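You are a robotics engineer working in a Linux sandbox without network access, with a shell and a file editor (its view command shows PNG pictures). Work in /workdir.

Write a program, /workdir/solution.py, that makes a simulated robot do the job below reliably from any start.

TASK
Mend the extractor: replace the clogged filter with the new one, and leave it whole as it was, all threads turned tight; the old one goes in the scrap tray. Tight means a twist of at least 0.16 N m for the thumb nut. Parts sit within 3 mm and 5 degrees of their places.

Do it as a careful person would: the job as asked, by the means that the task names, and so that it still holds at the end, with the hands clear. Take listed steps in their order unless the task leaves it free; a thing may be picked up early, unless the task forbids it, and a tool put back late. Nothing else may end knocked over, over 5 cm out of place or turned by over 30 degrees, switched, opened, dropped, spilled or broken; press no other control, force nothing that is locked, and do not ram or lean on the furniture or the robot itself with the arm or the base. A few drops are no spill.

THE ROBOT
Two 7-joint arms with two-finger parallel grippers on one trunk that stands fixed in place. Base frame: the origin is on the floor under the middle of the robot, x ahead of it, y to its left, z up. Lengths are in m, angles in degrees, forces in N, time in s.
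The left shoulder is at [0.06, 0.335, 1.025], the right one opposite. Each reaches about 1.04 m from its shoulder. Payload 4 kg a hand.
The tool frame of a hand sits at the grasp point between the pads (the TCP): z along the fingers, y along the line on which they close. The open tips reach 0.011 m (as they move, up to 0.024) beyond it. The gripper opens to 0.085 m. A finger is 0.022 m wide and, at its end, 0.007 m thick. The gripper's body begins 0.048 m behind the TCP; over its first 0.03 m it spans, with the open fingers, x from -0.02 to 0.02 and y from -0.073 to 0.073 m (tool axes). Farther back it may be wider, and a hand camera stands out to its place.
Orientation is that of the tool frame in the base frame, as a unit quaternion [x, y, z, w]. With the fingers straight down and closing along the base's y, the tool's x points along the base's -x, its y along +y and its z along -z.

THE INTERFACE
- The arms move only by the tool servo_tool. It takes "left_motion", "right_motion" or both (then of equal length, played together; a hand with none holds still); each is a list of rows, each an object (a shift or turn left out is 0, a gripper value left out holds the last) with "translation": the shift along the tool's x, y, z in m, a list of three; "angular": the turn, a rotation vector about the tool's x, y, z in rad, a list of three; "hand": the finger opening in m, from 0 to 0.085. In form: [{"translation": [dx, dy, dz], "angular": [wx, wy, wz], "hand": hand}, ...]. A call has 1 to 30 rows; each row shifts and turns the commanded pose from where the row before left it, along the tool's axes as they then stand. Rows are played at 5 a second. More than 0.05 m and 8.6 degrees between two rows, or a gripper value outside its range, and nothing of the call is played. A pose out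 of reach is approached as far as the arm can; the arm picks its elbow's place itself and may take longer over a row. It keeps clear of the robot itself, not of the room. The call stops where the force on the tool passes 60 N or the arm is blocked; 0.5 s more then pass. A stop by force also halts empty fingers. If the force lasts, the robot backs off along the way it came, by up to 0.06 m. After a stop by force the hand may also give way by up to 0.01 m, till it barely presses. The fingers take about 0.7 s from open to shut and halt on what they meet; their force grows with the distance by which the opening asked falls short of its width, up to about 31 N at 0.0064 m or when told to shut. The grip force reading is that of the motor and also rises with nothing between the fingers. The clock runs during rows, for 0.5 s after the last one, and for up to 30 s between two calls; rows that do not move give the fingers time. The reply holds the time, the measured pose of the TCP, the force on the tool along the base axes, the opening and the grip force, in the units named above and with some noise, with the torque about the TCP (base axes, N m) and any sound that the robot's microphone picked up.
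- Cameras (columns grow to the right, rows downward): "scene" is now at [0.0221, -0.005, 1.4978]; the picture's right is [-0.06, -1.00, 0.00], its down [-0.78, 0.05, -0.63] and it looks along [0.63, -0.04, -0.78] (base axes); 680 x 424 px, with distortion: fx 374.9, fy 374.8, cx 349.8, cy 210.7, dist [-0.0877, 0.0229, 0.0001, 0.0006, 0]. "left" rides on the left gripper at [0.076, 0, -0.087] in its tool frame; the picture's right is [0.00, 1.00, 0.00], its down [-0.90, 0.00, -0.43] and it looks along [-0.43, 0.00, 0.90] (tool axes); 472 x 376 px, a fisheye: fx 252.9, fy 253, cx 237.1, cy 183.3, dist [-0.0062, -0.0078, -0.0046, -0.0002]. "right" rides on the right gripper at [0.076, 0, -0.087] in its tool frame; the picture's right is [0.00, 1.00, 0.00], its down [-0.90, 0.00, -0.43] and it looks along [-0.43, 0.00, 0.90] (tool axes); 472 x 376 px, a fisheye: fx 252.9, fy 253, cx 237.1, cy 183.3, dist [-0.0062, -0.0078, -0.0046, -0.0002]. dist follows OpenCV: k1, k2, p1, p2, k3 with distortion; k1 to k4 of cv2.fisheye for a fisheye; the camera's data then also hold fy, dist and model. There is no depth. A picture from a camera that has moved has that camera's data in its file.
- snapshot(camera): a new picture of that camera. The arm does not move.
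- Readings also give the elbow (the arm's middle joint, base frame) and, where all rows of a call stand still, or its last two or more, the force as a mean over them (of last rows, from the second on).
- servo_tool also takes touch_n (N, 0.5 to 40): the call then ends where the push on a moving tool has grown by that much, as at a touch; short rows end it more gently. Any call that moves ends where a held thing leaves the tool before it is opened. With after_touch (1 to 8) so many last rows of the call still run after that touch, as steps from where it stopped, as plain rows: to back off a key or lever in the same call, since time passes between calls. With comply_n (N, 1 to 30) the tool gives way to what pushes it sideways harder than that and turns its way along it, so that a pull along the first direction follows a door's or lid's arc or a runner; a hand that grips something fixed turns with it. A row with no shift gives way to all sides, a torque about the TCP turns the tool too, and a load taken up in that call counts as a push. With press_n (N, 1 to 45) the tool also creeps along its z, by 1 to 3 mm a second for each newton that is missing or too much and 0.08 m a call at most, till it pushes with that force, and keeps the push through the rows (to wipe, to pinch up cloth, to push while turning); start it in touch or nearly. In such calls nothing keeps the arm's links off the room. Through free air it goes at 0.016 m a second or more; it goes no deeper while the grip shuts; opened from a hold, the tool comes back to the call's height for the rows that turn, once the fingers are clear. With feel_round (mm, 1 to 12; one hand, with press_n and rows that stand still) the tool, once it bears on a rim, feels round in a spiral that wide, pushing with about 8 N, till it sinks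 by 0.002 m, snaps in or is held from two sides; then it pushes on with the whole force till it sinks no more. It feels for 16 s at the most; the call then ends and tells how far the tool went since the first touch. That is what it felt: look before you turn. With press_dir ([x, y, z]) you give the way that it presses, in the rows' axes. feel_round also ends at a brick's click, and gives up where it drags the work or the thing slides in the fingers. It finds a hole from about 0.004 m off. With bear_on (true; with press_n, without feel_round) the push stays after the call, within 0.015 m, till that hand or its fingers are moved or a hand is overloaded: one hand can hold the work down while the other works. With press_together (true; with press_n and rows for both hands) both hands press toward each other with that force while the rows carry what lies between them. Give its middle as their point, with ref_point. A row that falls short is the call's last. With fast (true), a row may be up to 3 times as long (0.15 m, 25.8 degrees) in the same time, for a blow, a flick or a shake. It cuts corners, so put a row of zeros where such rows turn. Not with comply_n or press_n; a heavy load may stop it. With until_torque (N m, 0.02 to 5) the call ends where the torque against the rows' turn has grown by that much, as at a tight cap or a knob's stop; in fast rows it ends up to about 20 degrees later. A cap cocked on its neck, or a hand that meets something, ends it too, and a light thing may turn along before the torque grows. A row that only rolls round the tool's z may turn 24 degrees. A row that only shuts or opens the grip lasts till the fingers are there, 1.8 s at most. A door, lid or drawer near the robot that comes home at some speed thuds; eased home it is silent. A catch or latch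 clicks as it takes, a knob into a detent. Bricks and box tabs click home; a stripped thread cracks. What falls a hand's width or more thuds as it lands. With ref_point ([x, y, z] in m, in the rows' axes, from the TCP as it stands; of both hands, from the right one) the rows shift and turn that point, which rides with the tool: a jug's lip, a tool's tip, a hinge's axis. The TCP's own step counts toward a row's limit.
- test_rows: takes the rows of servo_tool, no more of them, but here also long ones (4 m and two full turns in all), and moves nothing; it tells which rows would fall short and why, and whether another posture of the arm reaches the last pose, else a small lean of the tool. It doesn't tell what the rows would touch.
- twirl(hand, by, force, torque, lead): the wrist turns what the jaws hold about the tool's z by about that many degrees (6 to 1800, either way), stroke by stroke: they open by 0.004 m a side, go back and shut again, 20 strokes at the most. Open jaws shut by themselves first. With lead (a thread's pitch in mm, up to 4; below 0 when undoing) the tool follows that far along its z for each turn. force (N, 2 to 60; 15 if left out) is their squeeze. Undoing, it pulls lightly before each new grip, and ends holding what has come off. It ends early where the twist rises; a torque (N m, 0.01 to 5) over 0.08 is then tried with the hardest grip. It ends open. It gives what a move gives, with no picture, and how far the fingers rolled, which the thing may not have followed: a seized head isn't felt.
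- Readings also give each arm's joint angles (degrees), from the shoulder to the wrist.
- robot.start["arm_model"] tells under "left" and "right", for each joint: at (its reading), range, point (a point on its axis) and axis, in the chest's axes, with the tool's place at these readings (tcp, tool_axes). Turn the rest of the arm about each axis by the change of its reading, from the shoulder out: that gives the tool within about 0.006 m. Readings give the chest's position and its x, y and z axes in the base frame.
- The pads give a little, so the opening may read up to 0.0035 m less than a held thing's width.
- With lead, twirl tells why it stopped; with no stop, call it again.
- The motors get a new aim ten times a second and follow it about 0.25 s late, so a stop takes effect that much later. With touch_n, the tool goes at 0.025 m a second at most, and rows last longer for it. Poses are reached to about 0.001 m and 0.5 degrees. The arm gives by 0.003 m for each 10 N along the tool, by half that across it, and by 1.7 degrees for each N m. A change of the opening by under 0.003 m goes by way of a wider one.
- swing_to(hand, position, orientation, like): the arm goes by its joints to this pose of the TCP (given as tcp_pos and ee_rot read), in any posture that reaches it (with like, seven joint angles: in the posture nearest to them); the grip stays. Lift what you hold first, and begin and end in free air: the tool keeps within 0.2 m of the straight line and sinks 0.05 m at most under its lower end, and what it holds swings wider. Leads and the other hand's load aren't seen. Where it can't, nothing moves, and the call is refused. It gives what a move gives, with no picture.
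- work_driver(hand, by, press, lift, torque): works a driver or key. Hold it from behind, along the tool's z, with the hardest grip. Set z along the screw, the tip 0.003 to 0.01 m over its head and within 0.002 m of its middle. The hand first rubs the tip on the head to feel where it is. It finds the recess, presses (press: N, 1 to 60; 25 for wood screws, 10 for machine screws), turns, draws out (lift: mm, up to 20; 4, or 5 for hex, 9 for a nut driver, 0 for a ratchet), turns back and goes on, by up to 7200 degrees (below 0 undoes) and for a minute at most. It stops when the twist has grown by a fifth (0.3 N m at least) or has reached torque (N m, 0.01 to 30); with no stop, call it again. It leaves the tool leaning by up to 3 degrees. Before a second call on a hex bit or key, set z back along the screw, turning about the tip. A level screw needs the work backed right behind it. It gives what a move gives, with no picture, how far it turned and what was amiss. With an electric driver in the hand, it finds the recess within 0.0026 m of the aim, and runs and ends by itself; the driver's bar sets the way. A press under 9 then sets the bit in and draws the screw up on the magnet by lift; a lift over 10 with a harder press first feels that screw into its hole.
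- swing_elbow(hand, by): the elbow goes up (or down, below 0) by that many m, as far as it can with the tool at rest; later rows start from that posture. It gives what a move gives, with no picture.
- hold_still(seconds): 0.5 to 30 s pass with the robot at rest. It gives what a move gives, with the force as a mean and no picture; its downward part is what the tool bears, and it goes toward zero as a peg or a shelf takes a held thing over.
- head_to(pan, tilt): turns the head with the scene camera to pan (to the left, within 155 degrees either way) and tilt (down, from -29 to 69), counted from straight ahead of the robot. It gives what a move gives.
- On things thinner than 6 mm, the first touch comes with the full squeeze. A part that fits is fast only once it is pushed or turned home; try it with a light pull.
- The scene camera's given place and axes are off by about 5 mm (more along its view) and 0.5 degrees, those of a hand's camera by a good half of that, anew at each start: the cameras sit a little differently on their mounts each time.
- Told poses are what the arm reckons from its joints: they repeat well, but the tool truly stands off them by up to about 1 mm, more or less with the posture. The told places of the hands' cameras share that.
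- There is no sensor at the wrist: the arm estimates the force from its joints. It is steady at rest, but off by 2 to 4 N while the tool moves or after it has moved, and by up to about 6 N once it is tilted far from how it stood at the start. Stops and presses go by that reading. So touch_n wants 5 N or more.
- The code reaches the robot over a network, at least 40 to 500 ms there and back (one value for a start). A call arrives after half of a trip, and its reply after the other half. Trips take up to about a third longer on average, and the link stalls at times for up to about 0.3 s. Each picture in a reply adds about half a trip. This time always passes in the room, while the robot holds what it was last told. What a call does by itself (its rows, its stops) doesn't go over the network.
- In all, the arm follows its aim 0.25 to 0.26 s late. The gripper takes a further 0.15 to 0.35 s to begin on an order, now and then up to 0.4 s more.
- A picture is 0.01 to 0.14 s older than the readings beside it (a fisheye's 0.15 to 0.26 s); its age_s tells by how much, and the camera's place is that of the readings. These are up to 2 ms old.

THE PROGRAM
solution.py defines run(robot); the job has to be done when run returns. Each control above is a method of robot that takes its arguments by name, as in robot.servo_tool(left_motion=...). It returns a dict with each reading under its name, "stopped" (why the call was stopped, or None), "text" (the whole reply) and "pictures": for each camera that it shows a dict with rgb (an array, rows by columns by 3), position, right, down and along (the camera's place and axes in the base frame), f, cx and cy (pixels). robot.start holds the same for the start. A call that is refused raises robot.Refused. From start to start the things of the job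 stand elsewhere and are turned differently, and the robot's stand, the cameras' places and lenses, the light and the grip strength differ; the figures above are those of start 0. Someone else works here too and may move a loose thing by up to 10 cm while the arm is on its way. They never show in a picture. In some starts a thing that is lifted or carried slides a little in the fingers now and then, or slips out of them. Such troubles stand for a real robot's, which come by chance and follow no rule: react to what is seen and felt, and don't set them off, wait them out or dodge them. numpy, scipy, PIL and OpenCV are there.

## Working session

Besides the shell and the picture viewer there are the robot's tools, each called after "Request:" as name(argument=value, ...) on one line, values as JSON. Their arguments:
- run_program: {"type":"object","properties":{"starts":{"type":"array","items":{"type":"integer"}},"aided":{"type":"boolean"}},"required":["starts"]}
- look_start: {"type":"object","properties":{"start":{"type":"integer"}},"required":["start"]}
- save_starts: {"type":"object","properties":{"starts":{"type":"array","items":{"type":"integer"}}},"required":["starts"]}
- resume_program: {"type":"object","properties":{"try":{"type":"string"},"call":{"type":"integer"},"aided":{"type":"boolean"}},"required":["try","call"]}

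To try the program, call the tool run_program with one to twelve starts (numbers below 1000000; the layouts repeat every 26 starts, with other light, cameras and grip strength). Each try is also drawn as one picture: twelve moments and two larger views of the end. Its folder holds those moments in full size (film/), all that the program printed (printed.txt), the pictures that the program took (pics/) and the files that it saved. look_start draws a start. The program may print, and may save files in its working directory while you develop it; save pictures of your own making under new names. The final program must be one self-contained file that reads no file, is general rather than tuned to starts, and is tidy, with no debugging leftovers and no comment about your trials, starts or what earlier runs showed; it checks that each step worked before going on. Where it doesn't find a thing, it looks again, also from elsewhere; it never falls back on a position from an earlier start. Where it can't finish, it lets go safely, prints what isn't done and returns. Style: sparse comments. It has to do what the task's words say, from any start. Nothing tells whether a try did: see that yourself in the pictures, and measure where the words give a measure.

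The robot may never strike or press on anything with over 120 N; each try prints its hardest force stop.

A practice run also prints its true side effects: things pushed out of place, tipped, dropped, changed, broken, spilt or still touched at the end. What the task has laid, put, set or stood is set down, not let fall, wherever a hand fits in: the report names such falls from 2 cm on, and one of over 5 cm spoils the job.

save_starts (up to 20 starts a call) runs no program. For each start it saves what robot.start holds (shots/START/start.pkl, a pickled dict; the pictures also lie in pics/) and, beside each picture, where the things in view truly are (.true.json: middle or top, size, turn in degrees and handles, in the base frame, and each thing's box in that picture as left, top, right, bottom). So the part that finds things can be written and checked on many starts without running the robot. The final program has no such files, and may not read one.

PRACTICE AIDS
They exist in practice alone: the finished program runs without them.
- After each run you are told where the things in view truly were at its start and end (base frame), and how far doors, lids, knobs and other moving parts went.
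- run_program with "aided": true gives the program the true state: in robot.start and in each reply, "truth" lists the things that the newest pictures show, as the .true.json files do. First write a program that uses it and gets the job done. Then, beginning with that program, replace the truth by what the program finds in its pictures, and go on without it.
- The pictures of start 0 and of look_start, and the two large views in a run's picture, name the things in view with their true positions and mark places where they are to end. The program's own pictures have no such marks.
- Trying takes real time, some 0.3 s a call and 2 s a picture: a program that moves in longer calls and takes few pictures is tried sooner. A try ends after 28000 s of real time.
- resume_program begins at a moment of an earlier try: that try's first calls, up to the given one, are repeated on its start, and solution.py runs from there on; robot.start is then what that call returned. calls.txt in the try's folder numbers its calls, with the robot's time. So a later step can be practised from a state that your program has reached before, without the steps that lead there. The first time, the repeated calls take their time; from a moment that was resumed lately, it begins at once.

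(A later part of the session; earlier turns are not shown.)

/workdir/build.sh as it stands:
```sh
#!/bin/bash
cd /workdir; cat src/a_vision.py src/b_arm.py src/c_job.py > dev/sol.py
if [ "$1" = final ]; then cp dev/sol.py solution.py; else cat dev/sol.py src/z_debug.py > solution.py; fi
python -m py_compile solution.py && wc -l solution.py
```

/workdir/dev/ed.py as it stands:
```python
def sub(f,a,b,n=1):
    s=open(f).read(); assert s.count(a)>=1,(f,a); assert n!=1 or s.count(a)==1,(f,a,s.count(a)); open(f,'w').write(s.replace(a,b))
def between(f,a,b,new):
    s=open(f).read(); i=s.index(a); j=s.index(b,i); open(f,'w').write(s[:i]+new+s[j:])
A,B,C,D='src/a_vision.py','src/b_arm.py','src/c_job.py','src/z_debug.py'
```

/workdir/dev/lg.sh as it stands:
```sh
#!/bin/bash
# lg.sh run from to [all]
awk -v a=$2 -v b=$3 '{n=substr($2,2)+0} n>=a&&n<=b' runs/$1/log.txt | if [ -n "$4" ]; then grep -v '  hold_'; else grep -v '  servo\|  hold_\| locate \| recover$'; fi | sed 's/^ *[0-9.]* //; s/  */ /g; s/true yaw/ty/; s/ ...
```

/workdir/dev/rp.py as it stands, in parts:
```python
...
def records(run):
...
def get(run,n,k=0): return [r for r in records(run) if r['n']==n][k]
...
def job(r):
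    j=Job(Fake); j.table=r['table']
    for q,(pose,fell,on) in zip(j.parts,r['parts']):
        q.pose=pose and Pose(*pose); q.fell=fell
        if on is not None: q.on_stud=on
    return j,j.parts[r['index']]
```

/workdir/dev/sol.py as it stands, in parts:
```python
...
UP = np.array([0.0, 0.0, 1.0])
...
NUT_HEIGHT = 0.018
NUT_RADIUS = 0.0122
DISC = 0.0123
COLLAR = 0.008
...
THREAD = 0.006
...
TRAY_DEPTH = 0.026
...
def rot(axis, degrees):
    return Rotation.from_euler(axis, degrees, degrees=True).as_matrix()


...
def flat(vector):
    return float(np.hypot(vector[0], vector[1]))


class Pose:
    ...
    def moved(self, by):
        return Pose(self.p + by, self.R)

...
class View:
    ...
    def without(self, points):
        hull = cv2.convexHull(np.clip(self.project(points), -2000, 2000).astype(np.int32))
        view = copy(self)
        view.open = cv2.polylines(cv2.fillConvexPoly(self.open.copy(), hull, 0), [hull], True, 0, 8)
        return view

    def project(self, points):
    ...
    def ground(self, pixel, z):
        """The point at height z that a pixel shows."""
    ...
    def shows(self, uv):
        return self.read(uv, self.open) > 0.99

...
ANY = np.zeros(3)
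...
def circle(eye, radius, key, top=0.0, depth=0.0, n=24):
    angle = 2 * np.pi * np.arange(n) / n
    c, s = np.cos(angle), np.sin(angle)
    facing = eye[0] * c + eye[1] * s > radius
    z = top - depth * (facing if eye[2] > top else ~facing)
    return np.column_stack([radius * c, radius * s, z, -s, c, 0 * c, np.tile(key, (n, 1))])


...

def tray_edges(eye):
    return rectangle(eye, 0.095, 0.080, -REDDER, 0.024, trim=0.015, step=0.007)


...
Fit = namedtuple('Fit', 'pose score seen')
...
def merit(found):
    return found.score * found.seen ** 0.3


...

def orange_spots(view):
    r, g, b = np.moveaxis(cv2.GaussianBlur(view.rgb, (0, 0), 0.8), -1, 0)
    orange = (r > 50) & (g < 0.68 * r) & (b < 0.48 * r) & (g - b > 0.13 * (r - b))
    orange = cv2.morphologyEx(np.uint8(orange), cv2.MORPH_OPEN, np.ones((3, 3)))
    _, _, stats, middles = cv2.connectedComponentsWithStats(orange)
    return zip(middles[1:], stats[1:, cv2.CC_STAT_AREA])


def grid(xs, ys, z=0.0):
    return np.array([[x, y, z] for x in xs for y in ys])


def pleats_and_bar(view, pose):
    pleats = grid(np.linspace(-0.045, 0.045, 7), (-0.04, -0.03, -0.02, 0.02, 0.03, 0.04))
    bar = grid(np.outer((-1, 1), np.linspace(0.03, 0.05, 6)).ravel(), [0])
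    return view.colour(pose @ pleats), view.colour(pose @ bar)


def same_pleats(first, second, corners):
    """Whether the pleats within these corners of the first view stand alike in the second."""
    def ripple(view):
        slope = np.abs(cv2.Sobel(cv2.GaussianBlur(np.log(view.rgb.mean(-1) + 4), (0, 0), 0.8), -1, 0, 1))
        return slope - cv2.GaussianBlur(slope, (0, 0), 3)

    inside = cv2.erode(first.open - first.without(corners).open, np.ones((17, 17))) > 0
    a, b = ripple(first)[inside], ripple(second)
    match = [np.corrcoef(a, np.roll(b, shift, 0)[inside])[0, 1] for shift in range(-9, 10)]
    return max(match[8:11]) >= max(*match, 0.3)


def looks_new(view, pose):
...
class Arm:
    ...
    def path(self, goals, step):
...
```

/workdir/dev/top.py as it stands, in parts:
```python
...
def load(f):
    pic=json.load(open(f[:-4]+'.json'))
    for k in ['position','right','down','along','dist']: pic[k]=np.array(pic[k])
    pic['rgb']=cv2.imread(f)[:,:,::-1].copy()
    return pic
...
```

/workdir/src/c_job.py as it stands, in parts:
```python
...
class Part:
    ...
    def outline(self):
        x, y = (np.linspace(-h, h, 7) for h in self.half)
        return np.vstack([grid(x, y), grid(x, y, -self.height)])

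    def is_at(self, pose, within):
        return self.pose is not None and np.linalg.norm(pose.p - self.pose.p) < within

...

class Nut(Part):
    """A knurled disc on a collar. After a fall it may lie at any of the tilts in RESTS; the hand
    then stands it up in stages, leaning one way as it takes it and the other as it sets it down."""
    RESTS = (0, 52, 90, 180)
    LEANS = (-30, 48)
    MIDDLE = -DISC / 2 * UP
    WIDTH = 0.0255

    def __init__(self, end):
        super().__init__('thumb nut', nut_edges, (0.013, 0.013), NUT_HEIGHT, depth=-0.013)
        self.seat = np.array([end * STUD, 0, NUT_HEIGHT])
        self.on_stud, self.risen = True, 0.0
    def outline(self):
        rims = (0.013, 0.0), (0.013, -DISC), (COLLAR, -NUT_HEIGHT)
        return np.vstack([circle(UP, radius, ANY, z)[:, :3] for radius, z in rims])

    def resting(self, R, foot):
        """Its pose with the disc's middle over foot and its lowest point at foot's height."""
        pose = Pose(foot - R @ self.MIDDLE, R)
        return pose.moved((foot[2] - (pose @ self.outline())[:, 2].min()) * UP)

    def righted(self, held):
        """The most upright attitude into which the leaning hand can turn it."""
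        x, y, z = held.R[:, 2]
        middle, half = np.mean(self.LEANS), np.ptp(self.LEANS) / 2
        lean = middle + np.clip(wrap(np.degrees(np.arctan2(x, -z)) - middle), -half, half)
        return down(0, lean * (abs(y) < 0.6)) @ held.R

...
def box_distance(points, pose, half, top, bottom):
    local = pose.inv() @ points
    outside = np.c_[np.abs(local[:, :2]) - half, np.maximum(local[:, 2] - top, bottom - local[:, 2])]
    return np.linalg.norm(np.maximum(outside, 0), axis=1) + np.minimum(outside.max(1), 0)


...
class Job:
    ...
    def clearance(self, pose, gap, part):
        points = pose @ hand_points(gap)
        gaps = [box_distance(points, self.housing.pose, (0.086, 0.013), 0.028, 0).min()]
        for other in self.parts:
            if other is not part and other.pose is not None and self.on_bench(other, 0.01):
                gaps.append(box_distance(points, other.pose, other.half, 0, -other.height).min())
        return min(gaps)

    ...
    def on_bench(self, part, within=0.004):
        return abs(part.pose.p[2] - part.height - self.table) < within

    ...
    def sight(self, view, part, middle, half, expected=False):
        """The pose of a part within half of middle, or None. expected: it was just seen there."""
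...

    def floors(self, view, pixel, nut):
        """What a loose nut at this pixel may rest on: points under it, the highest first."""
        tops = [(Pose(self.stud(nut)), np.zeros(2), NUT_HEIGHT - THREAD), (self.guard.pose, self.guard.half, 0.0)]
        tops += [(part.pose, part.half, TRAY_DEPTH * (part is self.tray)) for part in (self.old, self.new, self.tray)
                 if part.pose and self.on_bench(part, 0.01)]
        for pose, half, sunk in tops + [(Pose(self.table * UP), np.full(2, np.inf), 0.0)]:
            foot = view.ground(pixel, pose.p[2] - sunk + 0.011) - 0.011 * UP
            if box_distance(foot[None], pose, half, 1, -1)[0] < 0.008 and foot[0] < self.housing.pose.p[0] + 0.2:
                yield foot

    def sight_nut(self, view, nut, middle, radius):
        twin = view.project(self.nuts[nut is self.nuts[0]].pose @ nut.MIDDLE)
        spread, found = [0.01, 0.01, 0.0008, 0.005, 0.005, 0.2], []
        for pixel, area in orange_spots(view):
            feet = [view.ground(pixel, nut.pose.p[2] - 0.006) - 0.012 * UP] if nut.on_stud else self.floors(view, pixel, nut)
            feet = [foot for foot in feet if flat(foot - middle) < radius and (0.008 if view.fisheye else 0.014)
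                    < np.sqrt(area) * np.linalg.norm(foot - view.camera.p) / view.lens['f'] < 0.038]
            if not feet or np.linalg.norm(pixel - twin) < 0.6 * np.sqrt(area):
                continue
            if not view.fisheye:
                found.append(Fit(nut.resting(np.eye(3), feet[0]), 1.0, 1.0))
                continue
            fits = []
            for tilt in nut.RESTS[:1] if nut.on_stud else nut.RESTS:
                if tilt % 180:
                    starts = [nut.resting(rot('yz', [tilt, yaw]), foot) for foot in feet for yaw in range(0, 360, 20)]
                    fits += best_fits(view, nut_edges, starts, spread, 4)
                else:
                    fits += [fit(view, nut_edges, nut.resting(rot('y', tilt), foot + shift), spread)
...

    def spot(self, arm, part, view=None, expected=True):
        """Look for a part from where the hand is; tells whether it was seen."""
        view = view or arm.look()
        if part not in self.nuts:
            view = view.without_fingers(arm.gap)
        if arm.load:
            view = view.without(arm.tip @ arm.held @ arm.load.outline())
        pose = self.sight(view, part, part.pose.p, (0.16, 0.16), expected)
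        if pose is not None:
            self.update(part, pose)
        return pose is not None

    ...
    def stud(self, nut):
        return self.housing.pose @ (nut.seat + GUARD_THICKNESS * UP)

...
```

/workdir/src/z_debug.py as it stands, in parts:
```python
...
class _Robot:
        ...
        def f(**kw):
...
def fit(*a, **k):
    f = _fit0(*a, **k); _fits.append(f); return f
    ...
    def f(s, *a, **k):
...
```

```bash
cd /workdir && cat runs/020_start0/printed.txt runs/020_start21/printed.txt | cut -c1-200; W=190 dev/lg.sh 020_start0 150 180 all
```

```text
Done: find the parts.
Done: calibrate the left camera.
Done: calibrate the right camera.
Done: off.
DROP 0 here lean -2 from [-2.9, -129.2, 25.1] -> [([-2.7, -140.1, -68.4], 0)]
   True False 40 s [([-2.7, -132.1, -68.4], 0)]
DROP 1 edge lean 32 from [28.8, -66.3, 68.6] -> [([29.3, -44.1, 16.6], 88)]
  trouble the left arm was stopped: stopped in row 6 (left hand): the arm was blocked (hand on something outside); the commanded pose is now the measured one
  trouble the fingers did not close on the thumb nut
   True False 185 s [([-44.7, -146.1, -68.4], 0)]
DROP 2 edge lean 12 from [13.9, -50.4, 71.1] -> [([17.3, -50.1, 11.6], 28)]
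  trouble the fingers do not get down beside the thumb nut
  trouble the thumb nut is not seen in the fingers
While clearing the right hand: the thumb nut is not seen in the fingers
While clearing the right hand: the thumb nut is not seen in the fingers
   True False 128 s [([1.3, -137.1, -68.4], 0)]
DROP 3 guard lean 11 from [-13.9, -14.6, 69.8] -> [([-25.7, -43.1, 16.6], 96)]
   True False 73 s [([-51.7, -142.1, -68.4], 0)]
DROP 4 here lean 4 from [-52.6, -143.6, 36.2] -> [([-82.7, -162.1, -68.4], 180)]
   True False 106 s [([2.3, -137.1, -68.4], 0)]
DROP 5 guard lean 4 from [-0.5, 32.9, 69.4] -> [([5.3, 24.9, 12.6], 28)]
  trouble the thumb nut is no longer there
  trouble the thumb nut is no longer there
  trouble the thumb nut is no longer there
   False False 51 s []
Done: off.
Done: find the parts.
Done: calibrate the right camera.
Done: calibrate the left camera.
Done: off.
DROP 0 here lean 29 from [-122.6, 80.3, 22.7] -> [([-138.8, 119.4, -69.7], 180)]
   True False 83 s [([-117.8, 78.4, -69.7], 0)]
prep the thumb nut slipped out of the fingers
Done: find.
DROP 2 here lean -7 from [-115.3, 72.4, 70.7] -> [([-178.8, 219.4, -65.7], 90)]
   True False 56 s [([-118.8, 71.4, -69.7], 0)]
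DROP 3 guard lean 12 from [10.8, -44.2, 72.8] -> [([17.2, -49.6, 10.3], 28)]
  trouble the thumb nut is not to be seen
  trouble the thumb nut is not to be seen
  trouble the thumb nut is not to be seen
   False False 88 s [([17.2, -49.6, 10.3], 28)]
Trying to off: the thumb nut is not seen on its stud
Trying to off: the thumb nut is not seen on its stud
Trying to off: the thumb nut is not seen on its stud
Trying to off: the thumb nut is not seen on its stud
Trying to off: the thumb nut is not seen on its stud
Trying to off: the thumb nut is not seen on its stud
Trying to off: the thumb nut is not seen on its stud
Trying to off: the thumb nut is not seen on its stud
prep the thumb nut is no longer there
Done: find.
prep the thumb nut is no longer there
Done: find.
#150 sight nut [688.5, 9.7, 834.4] y87.8 t90.0 ['0.83/1.00'] others ['0.70', '0.69'] 124 ERR [0.2, -0.3, 1.4] ty 178.0 tilt 90
#150 pick left nut
#151 servo r 15 [421.3, -400.4, 999.8] q3,7 -79.6 69.9 f [0.0, 0.9, 1.1] tz 0.0 gap 0.0851 0.1 
#152 servo l 18 [687.2, -4.4, 859.1] q3,7 -26.7 97.3 f [0.0, -0.2, -3.0] tz -0.11 gap 0.0479 0.0 
#154 sight nut [693.6, 1.8, 834.7] y-3.6 t90.0 ['0.57/1.00'] others ['0.56', '0.54'] 124 ERR [-3.3, 1.3, 1.7] ty 178.0 tilt 90
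#155 servo l 2 [687.9, -4.0, 875.6] q3,7 -26.7 96.0 f [-1.2, 1.3, -2.8] tz 0.03 gap 0.0479 0.0 
#156 servo l 21 [686.6, 2.4, 852.0] q3,7 21.6 -19.7 f [0.1, 2.3, -0.7] tz 0.05 gap 0.0479 0.1 
#158 sight nut [690.5, 10.4, 834.3] y86.9 t90.0 ['0.71/1.00'] others ['0.70', '0.69'] 124 ERR [2.1, 0.4, 1.3] ty 178.0 tilt 90
#159 servo l 3 [687.5, 1.3, 875.7] q3,7 21.4 -21.1 f [1.1, 4.0, -0.9] tz 0.04 gap 0.0479 0.2 
#160 servo l 21 [689.6, -2.6, 860.6] q3,7 -25.1 98.1 f [1.0, 1.3, -3.8] tz -0.15 gap 0.0479 0.1 
#162 sight nut [693.7, 2.4, 834.6] y-0.7 t90.1 ['0.55/1.00'] others ['0.55', '0.53'] 124 ERR [-3.3, 1.5, 1.6] ty 178.0 tilt 90
#163 servo l 2 [689.9, -2.6, 875.1] q3,7 -25.1 97.0 f [0.0, 1.6, -2.8] tz -0.05 gap 0.0479 0.1 
#164 servo l 21 [686.7, 2.8, 852.6] q3,7 23.1 -22.8 f [1.0, 2.4, -2.0] tz 0.08 gap 0.0479 0.1 
#165 servo l 3 [688.5, 2.2, 853.0] q3,7 23.2 -22.7 f [0.2, 3.6, -1.2] tz 0.06 gap 0.0479 0.0 
#166 servo l 3 [686.8, 2.2, 852.4] q3,7 23.2 -22.9 f [0.2, 2.6, -2.5] tz 0.08 gap 0.0479 0.1 
#167 servo l 3 [687.8, 3.4, 853.2] q3,7 23.0 -22.8 f [1.0, 3.4, -1.7] tz 0.05 gap 0.0479 0.0 
#168 servo l 13 {'touch_n': 7} [687.4, 2.6, 824.6] q3,7 22.7 -21.8 f [-0.1, 3.4, -0.7] tz 0.1 gap 0.0479 0.0 
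#169 servo l 1 [687.5, 2.6, 824.8] q3,7 22.7 -21.8 f [0.4, 3.3, -1.5] tz 0.09 gap 0.0178 30.9 
#170 servo l 1 [687.5, 2.6, 824.7] q3,7 22.7 -21.8 f [0.7, 3.6, -1.8] tz 0.08 gap 0.0455 0.2 
#170 !! pick Setback('the fingers did not close on the nut')
#170 recover
#171 servo l 4 [686.9, 3.7, 875.0] q3,7 22.4 -23.6 f [0.8, 1.7, -1.7] tz 0.03 gap 0.0455 0.0 
#171 find_nut nut
#171 locate left nut
#172 servo l 14 [693.8, 12.4, 876.0] q3,7 8.0 71.1 f [0.1, 0.9, -2.5] tz -0.1 gap 0.0851 0.1 
#174 sight nut [693.2, 2.7, 834.2] y0.0 t90.1 ['0.65/1.00'] others ['0.62', '0.62'] 124 ERR [-3.8, 0.7, 1.2] ty 180.0 tilt 90
#174 pick left nut
#175 servo l 16 [686.0, 3.1, 852.1] q3,7 22.7 -23.6 f [1.5, 3.5, -1.0] tz 0.06 gap 0.0473 0.0 
#177 sight nut [690.3, 11.4, 834.3] y89.2 t89.9 ['0.70/1.00'] others ['0.67', '0.65'] 194 ERR [2.1, 0.4, 1.3] ty 180.0 tilt 90
#178 servo l 3 [685.6, 3.1, 875.6] q3,7 22.6 -24.9 f [0.9, 1.0, -3.0] tz -0.13 gap 0.0473 0.1 
#179 servo l 21 [690.7, -3.2, 860.2] q3,7 -25.7 98.3 f [0.4, 1.1, -3.1] tz -0.25 gap 0.0473 0.1 
```

```bash
cd /workdir && grep -n 'Refused\|!!' runs/020_start16/log.txt | head -8 | cut -c1-160; W=190 dev/lg.sh 020_start16 418 446 all; grep -n swing runs/0*/log.txt | cut -c1-330 | head; python - <<'E'
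import pickle
s=pickle.load(open('shots/16/start.pkl','rb'))
print(s['left_joint angles'],s['right_joint angles'],s['left_tcp_pos'])
for side in ('left',):
    m=s['arm_model'][side]; print(m if not isinstance(m,dict) else {k:v for k,v in m.items()})
E
```

```text
94: 278.9 #101 !! locate Setback('the thumb nut is not to be seen')
110: 303.0 #119 !! locate Setback('the thumb nut is not to be seen')
126: 327.4 #137 !! locate Setback('the thumb nut is not to be seen')
273: 662.9 #281 !! take_up Setback('the thumb nut is not seen in the fingers')
482:1056.5 #487 !! locate Refused('it found no way there; nothing moved')
493:1068.4 #500 !! locate Refused('it found no way there; nothing moved')
504:1080.4 #513 !! locate Refused('it found no way there; nothing moved')
515:1092.2 #526 !! locate Refused('it found no way there; nothing moved')
#419 sight nut [575.3, 144.6, 757.0] y0.0 t0.0 ['0.89/1.00'] others ['0.82', '0.82'] 318 ERR [-0.7, 0.6, -1.0] ty 52.0 tilt 0
#419 pick left nut
#420 servo l 17 [574.8, 145.2, 765.0] q3,7 51.5 0.2 f [-0.8, 0.4, -0.6] tz 0.07 gap 0.0474 0.0 
#422 sight nut [575.5, 144.7, 757.2] y-0.0 t0.0 ['0.91/1.00'] others ['0.70', '0.69'] 194 ERR [-0.5, 0.7, -0.8] ty 52.0 tilt 0
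#423 servo l 2 [574.8, 144.2, 765.0] q3,7 51.6 0.3 f [-0.9, 1.4, -0.2] tz 0.05 gap 0.0474 0.1 
#424 servo l 3 [575.8, 144.7, 765.2] q3,7 51.7 -0.1 f [-0.7, 0.2, -0.5] tz 0.1 gap 0.0474 0.0 
#425 servo l 3 [576.0, 144.5, 765.2] q3,7 51.4 0.4 f [-0.4, 0.8, 1.0] tz 0.17 gap 0.0474 0.1 
#426 servo l 11 {'touch_n': 7} [575.7, 145.1, 741.8] q3,7 50.0 1.5 f [0.4, -0.4, 1.0] tz 0.05 gap 0.0474 0.0 
#427 servo l 1 [575.9, 145.1, 742.2] q3,7 50.0 1.5 f [0.5, -0.7, 0.7] tz -0.07 gap 0.0255 31.2 
#427 take_up left nut
#428 servo l 5 {'touch_n': 7} [575.5, 144.5, 754.6] q3,7 50.6 0.8 f [0.2, 0.3, -1.5] tz -0.09 gap 0.0255 31.0 
#429 servo l 8 [576.2, 145.2, 874.6] q3,7 55.9 -5.0 f [-0.1, -0.2, -1.9] tz -0.04 gap 0.0255 30.5 
#431 hold nut change [0.1, 0.2, 0.1] [-0.0, 0.1, -0.0] 0.79 1 [575.6, 145.2, 889.1] y180.0 t0.1 ERR [-0.4, 1.2, -0.9] ty 53.0 tilt 0
#432 servo l 7 [703.1, 141.1, 875.4] q3,7 59.8 -7.9 f [-1.5, 0.3, -0.6] tz 0.08 gap 0.0255 30.6 
#433 servo l 10 [702.9, 141.1, 875.5] q3,7 59.8 -7.9 f [-1.0, 0.9, -0.5] tz 0.02 gap 0.0403 0.1 
#433 recover
#434 servo l 13 [419.5, 400.1, 998.5] q3,7 93.3 -40.4 f [1.1, -0.1, -0.4] tz 0.11 gap 0.0403 0.0 
#436 DROP 4 edge lean -18 from [0.1, 44.3, 72.3] -> [([4.0, 41.3, 13.9], 0), ([-1100.0, -861.7, -808.1], 180)]
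#436 find_nut nut
#436 locate left nut
#437 servo l 13 [698.5, 150.8, 874.8] q3,7 64.8 -77.8 f [-0.8, 0.1, -1.2] tz -0.06 gap 0.0851 0.0 
#439 sight nut [701.0, 137.3, 839.3] y0.0 t0.0 ['0.80/1.00'] others ['0.59', '0.59'] 248 ERR [-1.0, 0.3, -0.7] ty 78.0 tilt 0
#439 pick left nut
#440 servo l 5 [701.3, 137.5, 847.6] q3,7 68.0 -85.1 f [0.2, 0.4, -0.1] tz -0.02 gap 0.0481 0.0 
#442 sight nut [701.0, 136.9, 839.3] y-0.0 t0.0 ['0.81/1.00'] others ['0.64', '0.63'] 194 ERR [-1.0, -0.1, -0.7] ty 78.0 tilt 0
#443 servo l 2 [701.1, 136.5, 846.6] q3,7 67.8 -85.7 f [0.1, 0.9, -0.3] tz 0.0 gap 0.0481 0.0 
#444 servo l 3 [701.2, 137.2, 848.0] q3,7 68.0 -85.2 f [0.6, -0.2, -0.3] tz 0.25 gap 0.0481 0.0 
#445 servo l 11 {'touch_n': 7} [700.6, 137.4, 823.9] q3,7 67.5 -84.0 f [0.2, 0.2, 0.5] tz 0.24 gap 0.0481 0.0 
#446 servo l 1 [700.8, 137.5, 823.9] q3,7 67.5 -83.7 f [0.0, -0.2, 0.3] tz 0.19 gap 0.0252 30.5 
#446 take_up left nut
runs/014_start6/log.txt:383: 967.5 #377     swing l 0 {'position': [0.42, 0.4, 1.024], 'like': [-3.2, 26.6, -32.4, 80.1, 14.3, 77.3, np.float64(60.000000000000014)], 'orientation': [-0.7071067811865475, 0.7071067811865477, 4.3297802811774664e-17, 4.329780281177467e-17]} [420.0, 400.6, 1000.0] q3,7 -27.9 95.0 f [-0.6, -2.2, 0.2] 
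[-39.8, 30.2, -71.1, 92.6, 29.1, 78.3, 144.9] [6.4, 34.6, -33.9, 71.1, 18.8, 79.7, 141.1] [0.4615, 0.2874, 1.0217]
{'at': [-39.8, 30.18, -71.14, 92.65, 29.08, 78.32, 144.89], 'range': [[-175.0, 175.0], [-126.0, 126.0], [-175.0, 175.0], [2.0, 145.0], [-175.0, 175.0], [-117.0, 117.0], [-175.0, 175.0]], 'point': [[0.06, 0.33, -0.1284], [0.0566, 0.3341, 0.0], [0.1337, 0.4067, 0.1819], [0.2123, 0.4695, 0.3668], [0.3767, 0.3473, 0.3276], [0.4615, 0.2876, 0.3062], [0.4615, 0.2875, 0.1388]], 'axis': [[0.0, 0.0, -1.0], [-0.6401, 0.7683, 0.0], [0.3862, 0.3218, 0.8645], [0.4216, 0.772, -0.4757], [0.8017, -0.5625, -0.2022], [0.5744, 0.8186, 0.0003], [0.0004, 0.0, -1.0]], 'slides': [False, False, False, False, False, False, False], 'tcp': [0.4616, 0.2875, -0.0033], 'tool_axes': [[-1.0, -0.0009, -0.0004], [-0.0009, 1.0, 0.0], [0.0004, 0.0, -1.0]]}
```

```bash
cd /workdir && W=190 dev/lg.sh 020_start16 447 490 all | grep -v 'sight\|hold'; for r in 014_start0 014_start6 015_start13; do grep -o 'servo l.*q3,7 [-0-9.]*' runs/$r/log.txt | awk '{print int($NF)}' | sort -n | sed -n '1p;$p' | tr '\n' ' '; echo; done
```

```text
#447 servo l 5 {'touch_n': 7} [700.6, 136.7, 835.7] q3,7 67.7 -84.2 f [0.4, 0.3, -0.6] tz 0.05 gap 0.0252 31.1 
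#448 servo l 3 [701.2, 137.5, 875.1] q3,7 68.2 -86.3 f [0.3, 0.7, -0.6] tz 0.06 gap 0.0252 31.3 
#450 set_down left [582.1, 145.6, 757.1] y90.3 t0.2 
#450 hover left [582.1, 145.6, 757.1] y90.3 t0.2 
#451 servo l 18 [582.4, 144.8, 776.2] q3,7 55.2 15.6 f [0.1, 0.7, 0.4] tz 0.08 gap 0.0252 31.0 
#454 servo l 2 [582.4, 144.8, 761.6] q3,7 54.2 16.7 f [-0.8, 0.1, 0.6] tz 0.15 gap 0.0252 30.5 
#455 servo l 11 {'touch_n': 6} [582.5, 144.8, 742.3] q3,7 53.0 17.4 f [-0.1, 0.5, 1.1] tz 0.0 gap 0.0252 30.7 row 11 : touch 
#456 release left
#457 servo l 1 [582.5, 144.7, 742.3] q3,7 53.0 17.4 f [0.1, 0.4, 0.5] tz -0.01 gap 0.0385 0.1 
#458 servo l 8 [582.1, 144.8, 875.5] q3,7 58.6 11.0 f [1.3, -0.6, -2.3] tz -0.09 gap 0.0385 0.1 
#458 locate left nut
#459 servo l 14 [582.2, 178.0, 874.9] q3,7 72.3 -60.1 f [0.0, -0.1, -1.0] tz 0.06 gap 0.0851 0.0 
#461 pick left nut
#462 servo l 19 [582.5, 144.4, 765.1] q3,7 54.0 16.0 f [-0.1, 0.0, -0.3] tz 0.09 gap 0.0474 0.1 
#465 servo l 2 [582.3, 144.8, 764.8] q3,7 54.3 15.9 f [-0.5, -0.2, -0.6] tz 0.02 gap 0.0474 0.1 
#466 servo l 3 [582.4, 144.3, 765.5] q3,7 53.9 16.5 f [-0.5, 0.2, -0.1] tz -0.03 gap 0.0474 0.0 
#467 servo l 3 [582.2, 144.8, 765.2] q3,7 53.9 16.1 f [0.0, 0.0, -0.8] tz 0.12 gap 0.0474 0.1 
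#468 servo l 11 {'touch_n': 7} [582.2, 144.9, 742.1] q3,7 52.5 17.0 f [0.6, 0.2, -0.5] tz 0.09 gap 0.0474 0.0 
#469 servo l 1 [582.6, 145.5, 742.6] q3,7 52.7 16.7 f [-0.1, 0.0, -0.1] tz 0.08 gap 0.0252 30.8 
#469 take_up left nut
#470 servo l 5 {'touch_n': 7} [582.0, 144.6, 754.2] q3,7 53.3 16.1 f [-0.6, -0.2, -1.9] tz -0.12 gap 0.0252 30.7 
#471 servo l 8 [581.8, 145.8, 875.6] q3,7 59.5 11.0 f [-0.5, 0.3, -1.2] tz -0.17 gap 0.0252 30.4 
#474 servo l 8 [562.2, 151.2, 875.1] q3,7 34.7 -6.1 f [-0.3, -0.8, -0.9] tz -0.02 gap 0.0252 29.9 [('left hand out of reach, approached as far as the arm can', 'row 5 (row 5: joint 6 at its 
#474 recover
#475 servo l 6 [561.6, 151.2, 904.8] q3,7 -5.1 -18.1 f [0.3, 0.4, -1.4] tz 0.1 gap 0.0252 31.1 [('left hand out of reach, approached as far as the arm can', 'row 2 (row 2: joint 5, 6 at its 
#477 servo l 5 [560.6, 151.6, 909.5] q3,7 -4.8 -18.4 f [-0.4, 0.4, -0.8] tz 0.13 gap 0.0252 31.0 [('left hand out of reach, approached as far as the arm can', 'row 1 (row 1: joint 5, 6 at it
#479 servo l 5 [559.9, 151.8, 911.6] q3,7 -4.8 -18.4 f [-0.2, -0.3, -1.2] tz 0.07 gap 0.0252 31.0 [('left hand out of reach, approached as far as the arm can', 'row 1 (row 1: joint 5, 6 at i
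#481 servo l 4 [559.0, 152.8, 914.7] q3,7 -4.7 -18.3 f [0.0, 0.0, -2.0] tz -0.03 gap 0.0252 30.8 [('left hand out of reach, approached as far as the arm can', 'row 1 (row 1: joint 5, 6 at it
#482 find_nut nut
#482 locate left nut
#483 servo l 17 [582.8, 213.8, 874.8] q3,7 32.1 -85.1 f [-0.1, 0.6, -0.2] tz -0.02 gap 0.0252 30.7 
#486 servo l 6 [581.9, 214.1, 969.8] q3,7 35.1 -87.5 f [0.6, 1.2, -1.4] tz 0.07 gap 0.0252 30.3 
#487 !! locate Refused('it found no way there; nothing moved')
#487 recover
#488 servo l 2 [581.9, 214.1, 969.6] q3,7 35.1 -87.5 f [0.2, 1.1, -1.0] tz 0.04 gap 0.0252 31.2 
#490 servo l 2 [581.9, 214.1, 970.7] q3,7 35.1 -87.6 f [0.0, 0.8, -1.0] tz 0.08 gap 0.0252 30.8 
-65 63 
-54 53 
-64 35 
```

```bash
cd /workdir && cp -r src dev/src_020 && python - <<'E'
import sys; sys.path[:0]=['dev']
from ed import *
between(A,'def orange_spots(view):','def grid(','''def orange_spots(view):
    """The middle and the mask of each orange patch."""
    r, g, b = np.moveaxis(cv2.GaussianBlur(view.rgb, (0, 0), 0.8), -1, 0)
    orange = (r > 50) & (g < 0.68 * r) & (b < 0.48 * r) & (g - b > 0.13 * (r - b)) & (view.open > 0)
    orange = cv2.morphologyEx(np.uint8(orange), cv2.MORPH_OPEN, np.ones((3, 3)))
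    count, labels, _, middles = cv2.connectedComponentsWithStats(orange)
    return ((middles[i], labels == i) for i in range(1, count))


def nut_silhouette(view, pose):
    mask = np.zeros_like(view.open)
    for rims in NUT_RIMS:
        hull = cv2.convexHull(np.int32(16 * np.clip(view.project(pose @ rims), -2000, 2000)))
        cv2.fillConvexPoly(mask, hull, 1, shift=4)
    return mask * view.open > 0


def laid_over(view, pose, pixel):
    """A nut's pose, shifted level so that its silhouette has its middle at this pixel."""
    moments = cv2.moments(np.uint8(nut_silhouette(view, pose)))
    middle = np.array([moments['m10'], moments['m01']]) / max(moments['m00'], 1)
    return pose.moved(view.ground(pixel, pose.p[2]) - view.ground(middle, pose.p[2]))


def overlap(view, pose, patch):
    mask = nut_silhouette(view, pose)
    return np.count_nonzero(mask & patch) / np.count_nonzero(mask | patch)


''')
sub(A,'''def tray_edges(eye):''','''NUT_RIMS = [np.vstack([circle(UP, radius, ANY, z)[:, :3] for z in ends])
            for radius, ends in ((NUT_RADIUS, (0.0, -DISC)), (COLLAR, (-DISC, -NUT_HEIGHT)))]


def tray_edges(eye):''')
between(C,'    def floors(self','    def spot(self','''    def floors(self, view, pixel, nut):
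        """What a loose nut at this pixel may rest on: points under it, the highest first."""
        tops = [(Pose(self.stud(nut)), np.zeros(2), NUT_HEIGHT - THREAD)]
        tops += [(self.guard.pose, self.guard.half, between_bars) for between_bars in (0.0, 0.004)]
        tops += [(part.pose, part.half, TRAY_DEPTH * (part is self.tray)) for part in (self.old, self.new, self.tray)
                 if part.pose and self.on_bench(part, 0.01)]
        for pose, half, sunk in tops + [(Pose(self.table * UP), np.full(2, np.inf), 0.0)]:
            foot = view.ground(pixel, pose.p[2] - sunk + 0.011) - 0.011 * UP
            if box_distance(foot[None], pose, half, 1, -1)[0] < 0.008 and foot[0] < self.housing.pose.p[0] + 0.2:
                if foot[2] > self.table + 0.04 or self.housing.distance(foot[None]) > 0.004:
                    yield foot

    def sight_nut(self, view, nut, middle, radius):
        twin, found = self.nuts[nut is self.nuts[0]], []
        view = view.without(twin.pose @ twin.outline())
        for pixel, patch in orange_spots(view):
            size = np.sqrt(patch.sum()) / view.lens['f']
            feet = [view.ground(pixel, nut.pose.p[2] - 0.006) - 0.012 * UP] if nut.on_stud else self.floors(view, pixel, nut)
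            feet = [foot for foot in feet if flat(foot - middle) < radius
                    and (0.008 if view.fisheye else 0.014) < size * np.linalg.norm(foot - view.camera.p) < 0.038]
            if feet and view.fisheye:
                found.append(nut.match(view, pixel, patch, feet))
            elif feet:
                found.append(Fit(nut.resting(np.eye(3), feet[0]), 1.0, 1.0))
        found = [f for f in found if f.score > 0.62 and f.seen > 0.55]
        return min(found, key=lambda f: flat(f.pose.p - middle) - 0.2 * f.score).pose if found else None

''')
sub(C,'''    def is_at(self, pose, within):''','''    def distance(self, points):
        return box_distance(points, self.pose, self.half, 0, -self.height).min()

    def is_at(self, pose, within):''')
sub(C,'''                gaps.append(box_distance(points, other.pose, other.half, 0, -other.height).min())''','''                gaps.append(other.distance(points))''')
sub(C,'''    def righted(self, held):''','''    def match(self, view, pixel, patch, feet):
        """The pose over one of the feet that best explains an orange patch, by edges and silhouette."""
        def judged(start, tilting):
            found = fit(view, nut_edges, start, [0.01, 0.01, 0.0008, tilting, tilting, 0.2], near=tilting > 0.01)
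            cover = found.score if self.on_stud else 2 * overlap(view, found.pose, patch) - 1
            DBG.append((found, cover))
            return found._replace(score=(found.score + cover) / 2)

        fits = [judged(self.resting(np.eye(3), foot + shift), 0.005)
                for foot in feet for shift in grid((-0.005, 0, 0.005), (-0.005, 0, 0.005))]
        for tilt in () if self.on_stud else self.RESTS:
            starts = [laid_over(view, self.resting(rot('yz', [tilt, yaw]), foot), pixel)
                      for foot in feet for yaw in range(0, 360 if tilt % 180 else 1, 15)]
            starts.sort(key=lambda start: overlap(view, start, patch))
            fits += [judged(start, 0.05 if tilt % 180 else 0.005) for start in starts[-4:]]
        return max(fits, key=lambda f: merit(f) + 0.1 * (f.pose.tilt < 3 and not self.fell))

    def righted(self, held):''')
sub(C,'RESTS = (0, 52, 90, 180)','RESTS = (0, 28, 52, 90, 180)')
sub(C,'''class Nut(Part):''','''DBG = []
class Nut(Part):''')
E
./build.sh; ls runs | tail -40 | tr '\n' ' '
cat > dev/t46.py <<'E'
import sys; sys.path[:0]=['dev']
from rp import *
import time
from multiprocessing import Pool
cv2.setNumThreads(1)
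ALL='all' in sys.argv
def one(run):
    out=[]; R=[r for r in records(run) if 'got' in r and r['part']=='thumb nut']; n=bad=0; S=[]; tt=0
    for r in R:
        v=view(r); j,part=job(r); del sol.DBG[:]
        t=time.time(); p=j.sight(v,part,*r['args']); tt=max(tt,time.time()-t); n+=1
        T=[t for t in r['truth'] or [] if t['name']=='thumb nut' and t['centre'][2]>0.5]
        tw=j.nuts[part is j.nuts[0]].pose.p
        T=[t for t in T if flat(t['centre']-tw)>0.012 or len(T)==1 and part.on_stud]
        mid=None if p is None else p@[0,0,-0.009]
        t=min(T,key=lambda t:flat(t['centre']-(part.pose.p if p is None else mid))) if T else None
        if p is None:
            if t is not None and (r['got'] or v.shows(v.project(np.array([t['centre']])))[0]):
                b=sorted(sol.DBG,key=lambda d:-d[0].score-d[1])[:1]
                out.append(f"{run} {r['n']} MISS {'' if v.fisheye else 'scene'} was {bool(r['got'])} true {t['centre']} {t.get('tilt')} "+' '.join('t%.0f %.2f/%.2f/%.2f'%(f.pose.tilt,f.score,c,f.seen) for f,c in b))
            continue
        if t is None: out.append(f"{run} {r['n']} FALSE {np.round(mid,3)}"); continue
        e=(mid-t['centre'])*1000; dt=p.tilt-(t.get('tilt') or 0)
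        me=[(f.score,c) for f,c in sol.DBG if f.pose is p]; S+=me
        alt=sorted([d for d in sol.DBG if (d[0].pose.R[:,2]@p.R[:,2])<0.93],key=lambda d:-d[0].score-d[1])[:1]
        if (v.fisheye and (np.abs(e).max()>3.5 or abs(dt)>10 or ALL and part.fell)) or np.abs(e).max()>25:
            out.append(f"{run} {r['n']} {'' if v.fisheye else 'scene'} {'fell'*part.fell} err {np.round(e).astype(int)} tilt {p.tilt:.0f}/{t.get('tilt')} yaw {np.degrees(np.arctan2(p.R[1,2],p.R[0,2])):.0f} "+' '.join('%.2f/%.2f'%m for m in me)+' alt '+' '.join('t%.0f %.2f/%.2f'%(f.pose.tilt,f.score,c) for f,c in alt))
    S=np.array(S or [(1,1)])
    return out+[f'{run} {n} checked, min score {S.mean(1).min():.2f}, min cover {S[:,1].min():.2f}, max {tt:.1f}s']
with Pool(2) as P:
    for o in P.imap(one,[a for a in sys.argv[1:] if a!='all']): print('\n'.join(o),flush=True)
E
timeout 550 python dev/t46.py 020_start0 020_start21 020_start16 all
```

```text
1577 solution.py
010_start4 011_start0 012_start0 012_start16 012_start3 013_start0 013_start16 013_start22 013_start3 014_start0 014_start1 014_start10 014_start11 014_start2 014_start22 014_start4 014_start5 014_start6 014_start7 014_start8 014_start9 015_start12 015_start13 015_start14 015_start15 015_start17 015_start18 015_start19 015_start20 015_start21 015_start23 015_start24 015_start25 016_start13 017_start13 018_start21 019_start21 020_start0 020_start16 020_start21 020_start0 85  fell err [-1  0  0] tilt 0/0 yaw -8 0.87/0.84 alt t180 0.70/0.87
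020_start0 88  fell err [ 0 -1  0] tilt 0/0 yaw 89 0.84/0.86 alt t180 0.60/0.82
020_start0 128  fell err [0 0 0] tilt 89/88 yaw 84 0.73/0.79 alt t51 0.53/0.62
020_start0 131  fell err [0 0 0] tilt 90/88 yaw 84 0.72/0.76 alt t29 0.62/0.74
020_start0 135  fell err [1 1 0] tilt 89/88 yaw 84 0.78/0.80 alt t51 0.50/0.63
020_start0 139  fell err [2 0 0] tilt 88/88 yaw 86 0.74/0.68 alt t51 0.56/0.50
020_start0 143  fell err [1 1 0] tilt 89/88 yaw 84 0.74/0.79 alt t29 0.46/0.67
020_start0 150  fell err [0 0 1] tilt 91/90 yaw 88 0.83/0.79 alt t30 0.55/0.59
020_start0 154  fell err [1 1 2] tilt 91/90 yaw 88 0.69/0.80 alt t28 0.53/0.61
020_start0 158  fell err [2 1 1] tilt 89/90 yaw 87 0.77/0.75 alt t27 0.50/0.50
020_start0 162  fell err [1 1 1] tilt 90/90 yaw 87 0.76/0.81 alt t28 0.49/0.63
020_start0 174  fell err [1 1 1] tilt 54/90 yaw 87 0.66/0.78 alt t90 0.63/0.80
020_start0 177  fell err [2 1 1] tilt 88/90 yaw 89 0.74/0.74 alt t50 0.45/0.52
020_start0 181  fell err [1 1 2] tilt 91/90 yaw 89 0.73/0.78 alt t51 0.50/0.59
020_start0 185  fell err [1 1 1] tilt 90/90 yaw 89 0.76/0.78 alt t0 0.54/0.52
020_start0 228  fell err [0 0 0] tilt 29/28 yaw -1 0.89/0.87 alt t52 0.65/0.84
020_start0 231  fell err [0 0 0] tilt 29/28 yaw -4 0.78/0.89 alt t52 0.56/0.80
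020_start0 240  fell err [0 0 0] tilt 29/28 yaw -3 0.92/0.87 alt t52 0.68/0.88
020_start0 243  fell err [0 0 0] tilt 29/28 yaw -1 0.78/0.88 alt t52 0.52/0.82
020_start0 269  fell err [0 0 0] tilt 89/90 yaw -71 0.87/0.78 alt t89 0.49/0.61
020_start0 272  fell err [0 0 0] tilt 91/90 yaw -71 0.75/0.83 alt t0 0.47/0.57
020_start0 313  fell err [0 0 1] tilt 93/96 yaw -121 0.66/0.75 alt t28 0.63/0.54
020_start0 316  fell err [ 1  1 -3] tilt 98/96 yaw -120 0.66/0.74 alt t53 0.53/0.59
020_start0 319  fell err [ 1 -1  1] tilt 94/96 yaw -119 0.68/0.87 alt t52 0.52/0.58
020_start0 323  fell err [ 0 -1  1] tilt 93/96 yaw -122 0.77/0.80 alt t28 0.61/0.81
020_start0 368  fell err [0 0 0] tilt 180/180 yaw -166 0.87/0.74 alt t26 0.71/0.70
020_start0 371  fell err [0 0 0] tilt 180/180 yaw 117 0.88/0.82 alt t0 0.92/0.79
020_start0 374  fell err [ 0 -1  0] tilt 180/180 yaw -70 0.85/0.83 alt t29 0.61/0.78
020_start0 378  fell err [0 0 0] tilt 180/180 yaw 103 0.81/0.82 alt t0 0.71/0.78
020_start0 396  fell err [-1  0  0] tilt 90/90 yaw -90 0.87/0.86 alt t90 0.47/0.56
020_start0 399  fell err [0 0 0] tilt 92/90 yaw -91 0.74/0.76 alt t51 0.45/0.51
020_start0 439  fell err [1 0 3] tilt 29/28 yaw -1 0.87/0.88 alt t28 0.64/0.84
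020_start0 442 MISS  was False true [0.653, 0.07, 0.83] 28 t90 0.51/0.61/1.00
020_start0 446  fell err [1 0 3] tilt 29/28 yaw -7 0.90/0.86 alt t28 0.64/0.81
020_start0 449 MISS  was False true [0.653, 0.07, 0.83] 28 t28 0.60/0.61/1.00
020_start0 453  fell err [0 0 3] tilt 29/28 yaw -8 0.86/0.87 alt t28 0.68/0.83
020_start0 456  fell err [ 1  1 -1] tilt 27/28 yaw -0 0.64/0.63 alt t52 0.49/0.59
020_start0 460  fell err [ 1 -1  1] tilt 91/28 yaw 52 0.69/0.75 alt t27 0.74/0.79
020_start0 61 checked, min score 0.64, min cover 0.63, max 1.4s
020_start21 70 MISS  was True true [0.482, 0.019, 0.749] 0 t0 0.81/-0.60/1.00
020_start21 90  fell err [-1  0  0] tilt 180/180 yaw 164 0.89/0.48 alt t28 0.81/0.49
020_start21 93  fell err [-1  0  1] tilt 180/180 yaw -96 0.90/0.62 alt t0 0.87/0.55
020_start21 96  fell err [0 1 0] tilt 180/180 yaw -162 0.76/0.76 alt t0 0.54/0.65
020_start21 115  fell err [1 0 1] tilt 91/90 yaw -106 0.77/0.55 alt t180 0.48/0.41
020_start21 118  fell err [0 0 0] tilt 90/90 yaw -104 0.89/0.77 alt t53 0.53/0.83
020_start21 139 MISS  was True true [0.48, 0.023, 0.749] 0 t0 0.80/-0.58/1.00
020_start21 149  fell err [0 0 0] tilt 0/0 yaw 79 0.91/0.75 alt t180 0.81/0.81
020_start21 152 MISS  was True true [0.479, 0.024, 0.749] 0 t0 0.76/-0.62/1.00
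020_start21 174 MISS  was True true [0.482, 0.019, 0.749] 0 t0 0.79/-0.60/1.00
020_start21 192 MISS  was False true [0.419, 0.164, 0.753] 90 
020_start21 198  fell err [0 0 0] tilt 89/90 yaw 94 0.78/0.64 alt t0 0.50/0.44
020_start21 201  fell err [0 1 1] tilt 91/90 yaw 94 0.66/0.65 alt t52 0.51/0.39
020_start21 224 MISS  was True true [0.479, 0.016, 0.749] 0 t0 0.85/-0.60/1.00
020_start21 239  fell err [0 1 2] tilt 29/28 yaw -4 0.93/0.85 alt t52 0.70/0.85
020_start21 242 scene fell err [ 71  -6 -79] tilt 0/28 yaw 0  alt 
020_start21 245  fell err [-2  2  5] tilt 28/28 yaw -2 0.83/0.87 alt t28 0.69/0.87
020_start21 248  fell err [0 1 2] tilt 29/28 yaw 0 0.89/0.87 alt t51 0.60/0.88
020_start21 251  fell err [-1  1  6] tilt 53/28 yaw 70 0.75/0.85 alt t29 0.79/0.82
020_start21 254  fell err [0 0 1] tilt 28/28 yaw -4 0.94/0.83 alt t51 0.62/0.83
020_start21 257  fell err [-1  1  2] tilt 51/28 yaw -11 0.66/0.79 alt t27 0.61/0.83
020_start21 260  fell err [0 2 5] tilt 29/28 yaw -3 0.88/0.87 alt t52 0.66/0.84
020_start21 263 scene fell err [ 71  -6 -79] tilt 0/28 yaw 0  alt 
020_start21 266  fell err [3 2 2] tilt 51/28 yaw -152 0.75/0.89 alt t28 0.76/0.87
020_start21 269  fell err [0 1 2] tilt 29/28 yaw 0 0.92/0.87 alt t28 0.66/0.88
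020_start21 272  fell err [-1  0  1] tilt 28/28 yaw 6 0.86/0.83 alt t29 0.78/0.83
020_start21 275  fell err [0 0 1] tilt 29/28 yaw -4 0.94/0.87 alt t52 0.66/0.85
020_start21 278  fell err [0 1 2] tilt 29/28 yaw 1 0.80/0.84 alt t27 0.62/0.83
020_start21 281  fell err [0 1 2] tilt 29/28 yaw -2 0.92/0.89 alt t52 0.66/0.87
020_start21 284 scene fell err [ 71  -6 -79] tilt 0/28 yaw 0  alt 
020_start21 287  fell err [-2  2  5] tilt 27/28 yaw -6 0.85/0.89 alt t28 0.68/0.88
020_start21 290  fell err [0 1 2] tilt 29/28 yaw -1 0.92/0.87 alt t52 0.62/0.87
020_start21 293  fell err [0 0 1] tilt 28/28 yaw -2 0.89/0.84 alt t53 0.74/0.83
020_start21 296  fell err [ 0 -1  5] tilt 29/28 yaw 1 0.92/0.88 alt t52 0.65/0.85
020_start21 299  fell err [0 1 2] tilt 29/28 yaw 4 0.84/0.82 alt t51 0.66/0.81
020_start21 302  fell err [0 1 2] tilt 29/28 yaw -2 0.89/0.85 alt t27 0.63/0.87
020_start21 312  fell err [0 1 1] tilt 0/0 yaw -18 0.90/0.85 alt t180 0.71/0.85
020_start21 322  fell err [-1  1  1] tilt 0/0 yaw -46 0.89/0.83 alt t180 0.70/0.83
020_start21 332  fell err [-1  1  1] tilt 0/0 yaw -13 0.91/0.83 alt t180 0.76/0.82
020_start21 342  fell err [-1  1  1] tilt 0/0 yaw -43 0.89/0.82 alt t180 0.71/0.81
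020_start21 352  fell err [0 1 1] tilt 0/0 yaw -101 0.91/0.83 alt t180 0.74/0.83
020_start21 362  fell err [0 1 1] tilt 0/0 yaw -60 0.93/0.83 alt t180 0.73/0.84
020_start21 372  fell err [0 1 1] tilt 0/0 yaw -16 0.90/0.84 alt t180 0.72/0.84
020_start21 382  fell err [0 1 1] tilt 0/0 yaw -71 0.88/0.86 alt t180 0.69/0.85
020_start21 386  fell err [0 1 1] tilt 0/0 yaw -54 0.89/0.83 alt t180 0.72/0.83
020_start21 65 checked, min score 0.65, min cover 0.48, max 0.6s
020_start16 202  fell err [ 0  1 -1] tilt 180/180 yaw 72 0.97/0.81 alt t0 0.91/0.73
020_start16 205  fell err [ 0  2 -1] tilt 180/180 yaw -96 0.91/0.83 alt t0 0.93/0.81
020_start16 208  fell err [ 0  1 -1] tilt 180/180 yaw 11 0.90/0.87 alt t28 0.62/0.84
020_start16 212  fell err [ 0  2 -1] tilt 180/180 yaw -82 0.81/0.86 alt t0 0.48/0.77
020_start16 229  fell err [ 0  1 -1] tilt 92/90 yaw -89 0.84/0.74 alt t51 0.61/0.45
020_start16 232  fell err [-1  1 -1] tilt 91/90 yaw -92 0.90/0.84 alt t90 0.71/0.83
020_start16 271  fell err [ 0 -1  3] tilt 29/28 yaw -2 0.87/0.87 alt t28 0.69/0.84
020_start16 274  fell err [-3 -2  3] tilt 30/28 yaw 2 0.78/0.86 alt t0 0.58/0.76
020_start16 299  fell err [ 0  0 -1] tilt 47/44 yaw 168 0.77/0.92 alt t27 0.57/0.86
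020_start16 303  fell err [ 0  0 -1] tilt 47/44 yaw 167 0.74/0.91 alt t28 0.57/0.84
020_start16 307  fell err [-1  0 -1] tilt 47/44 yaw 165 0.78/0.91 alt t52 0.55/0.86
020_start16 349  fell err [-1  1 -1] tilt 180/180 yaw 171 0.91/0.68 alt t26 0.75/0.65
020_start16 352  fell err [-1  1 -1] tilt 180/180 yaw -117 0.95/0.80 alt t0 0.93/0.77
020_start16 355  fell err [-1  2 -1] tilt 180/180 yaw -109 0.80/0.84 alt t91 0.49/0.74
020_start16 376  fell err [ 0  1 -1] tilt 92/90 yaw -91 0.83/0.81 alt t89 0.52/0.55
020_start16 379  fell err [ 0  1 -1] tilt 91/90 yaw -92 0.79/0.85 alt t180 0.41/0.56
020_start16 397  fell err [-1  1 -1] tilt 90/90 yaw 178 0.84/0.81 alt t0 0.47/0.50
020_start16 400  fell err [ 0  1 -1] tilt 91/90 yaw 180 0.89/0.86 alt t91 0.77/0.87
020_start16 439  fell err [-1  0 -1] tilt 0/0 yaw 21 0.80/0.81 alt t28 0.58/0.83
020_start16 442  fell err [-1  0 -1] tilt 0/0 yaw 87 0.81/0.83 alt t52 0.57/0.84
020_start16 69 checked, min score 0.79, min cover 0.68, max 0.9s
```

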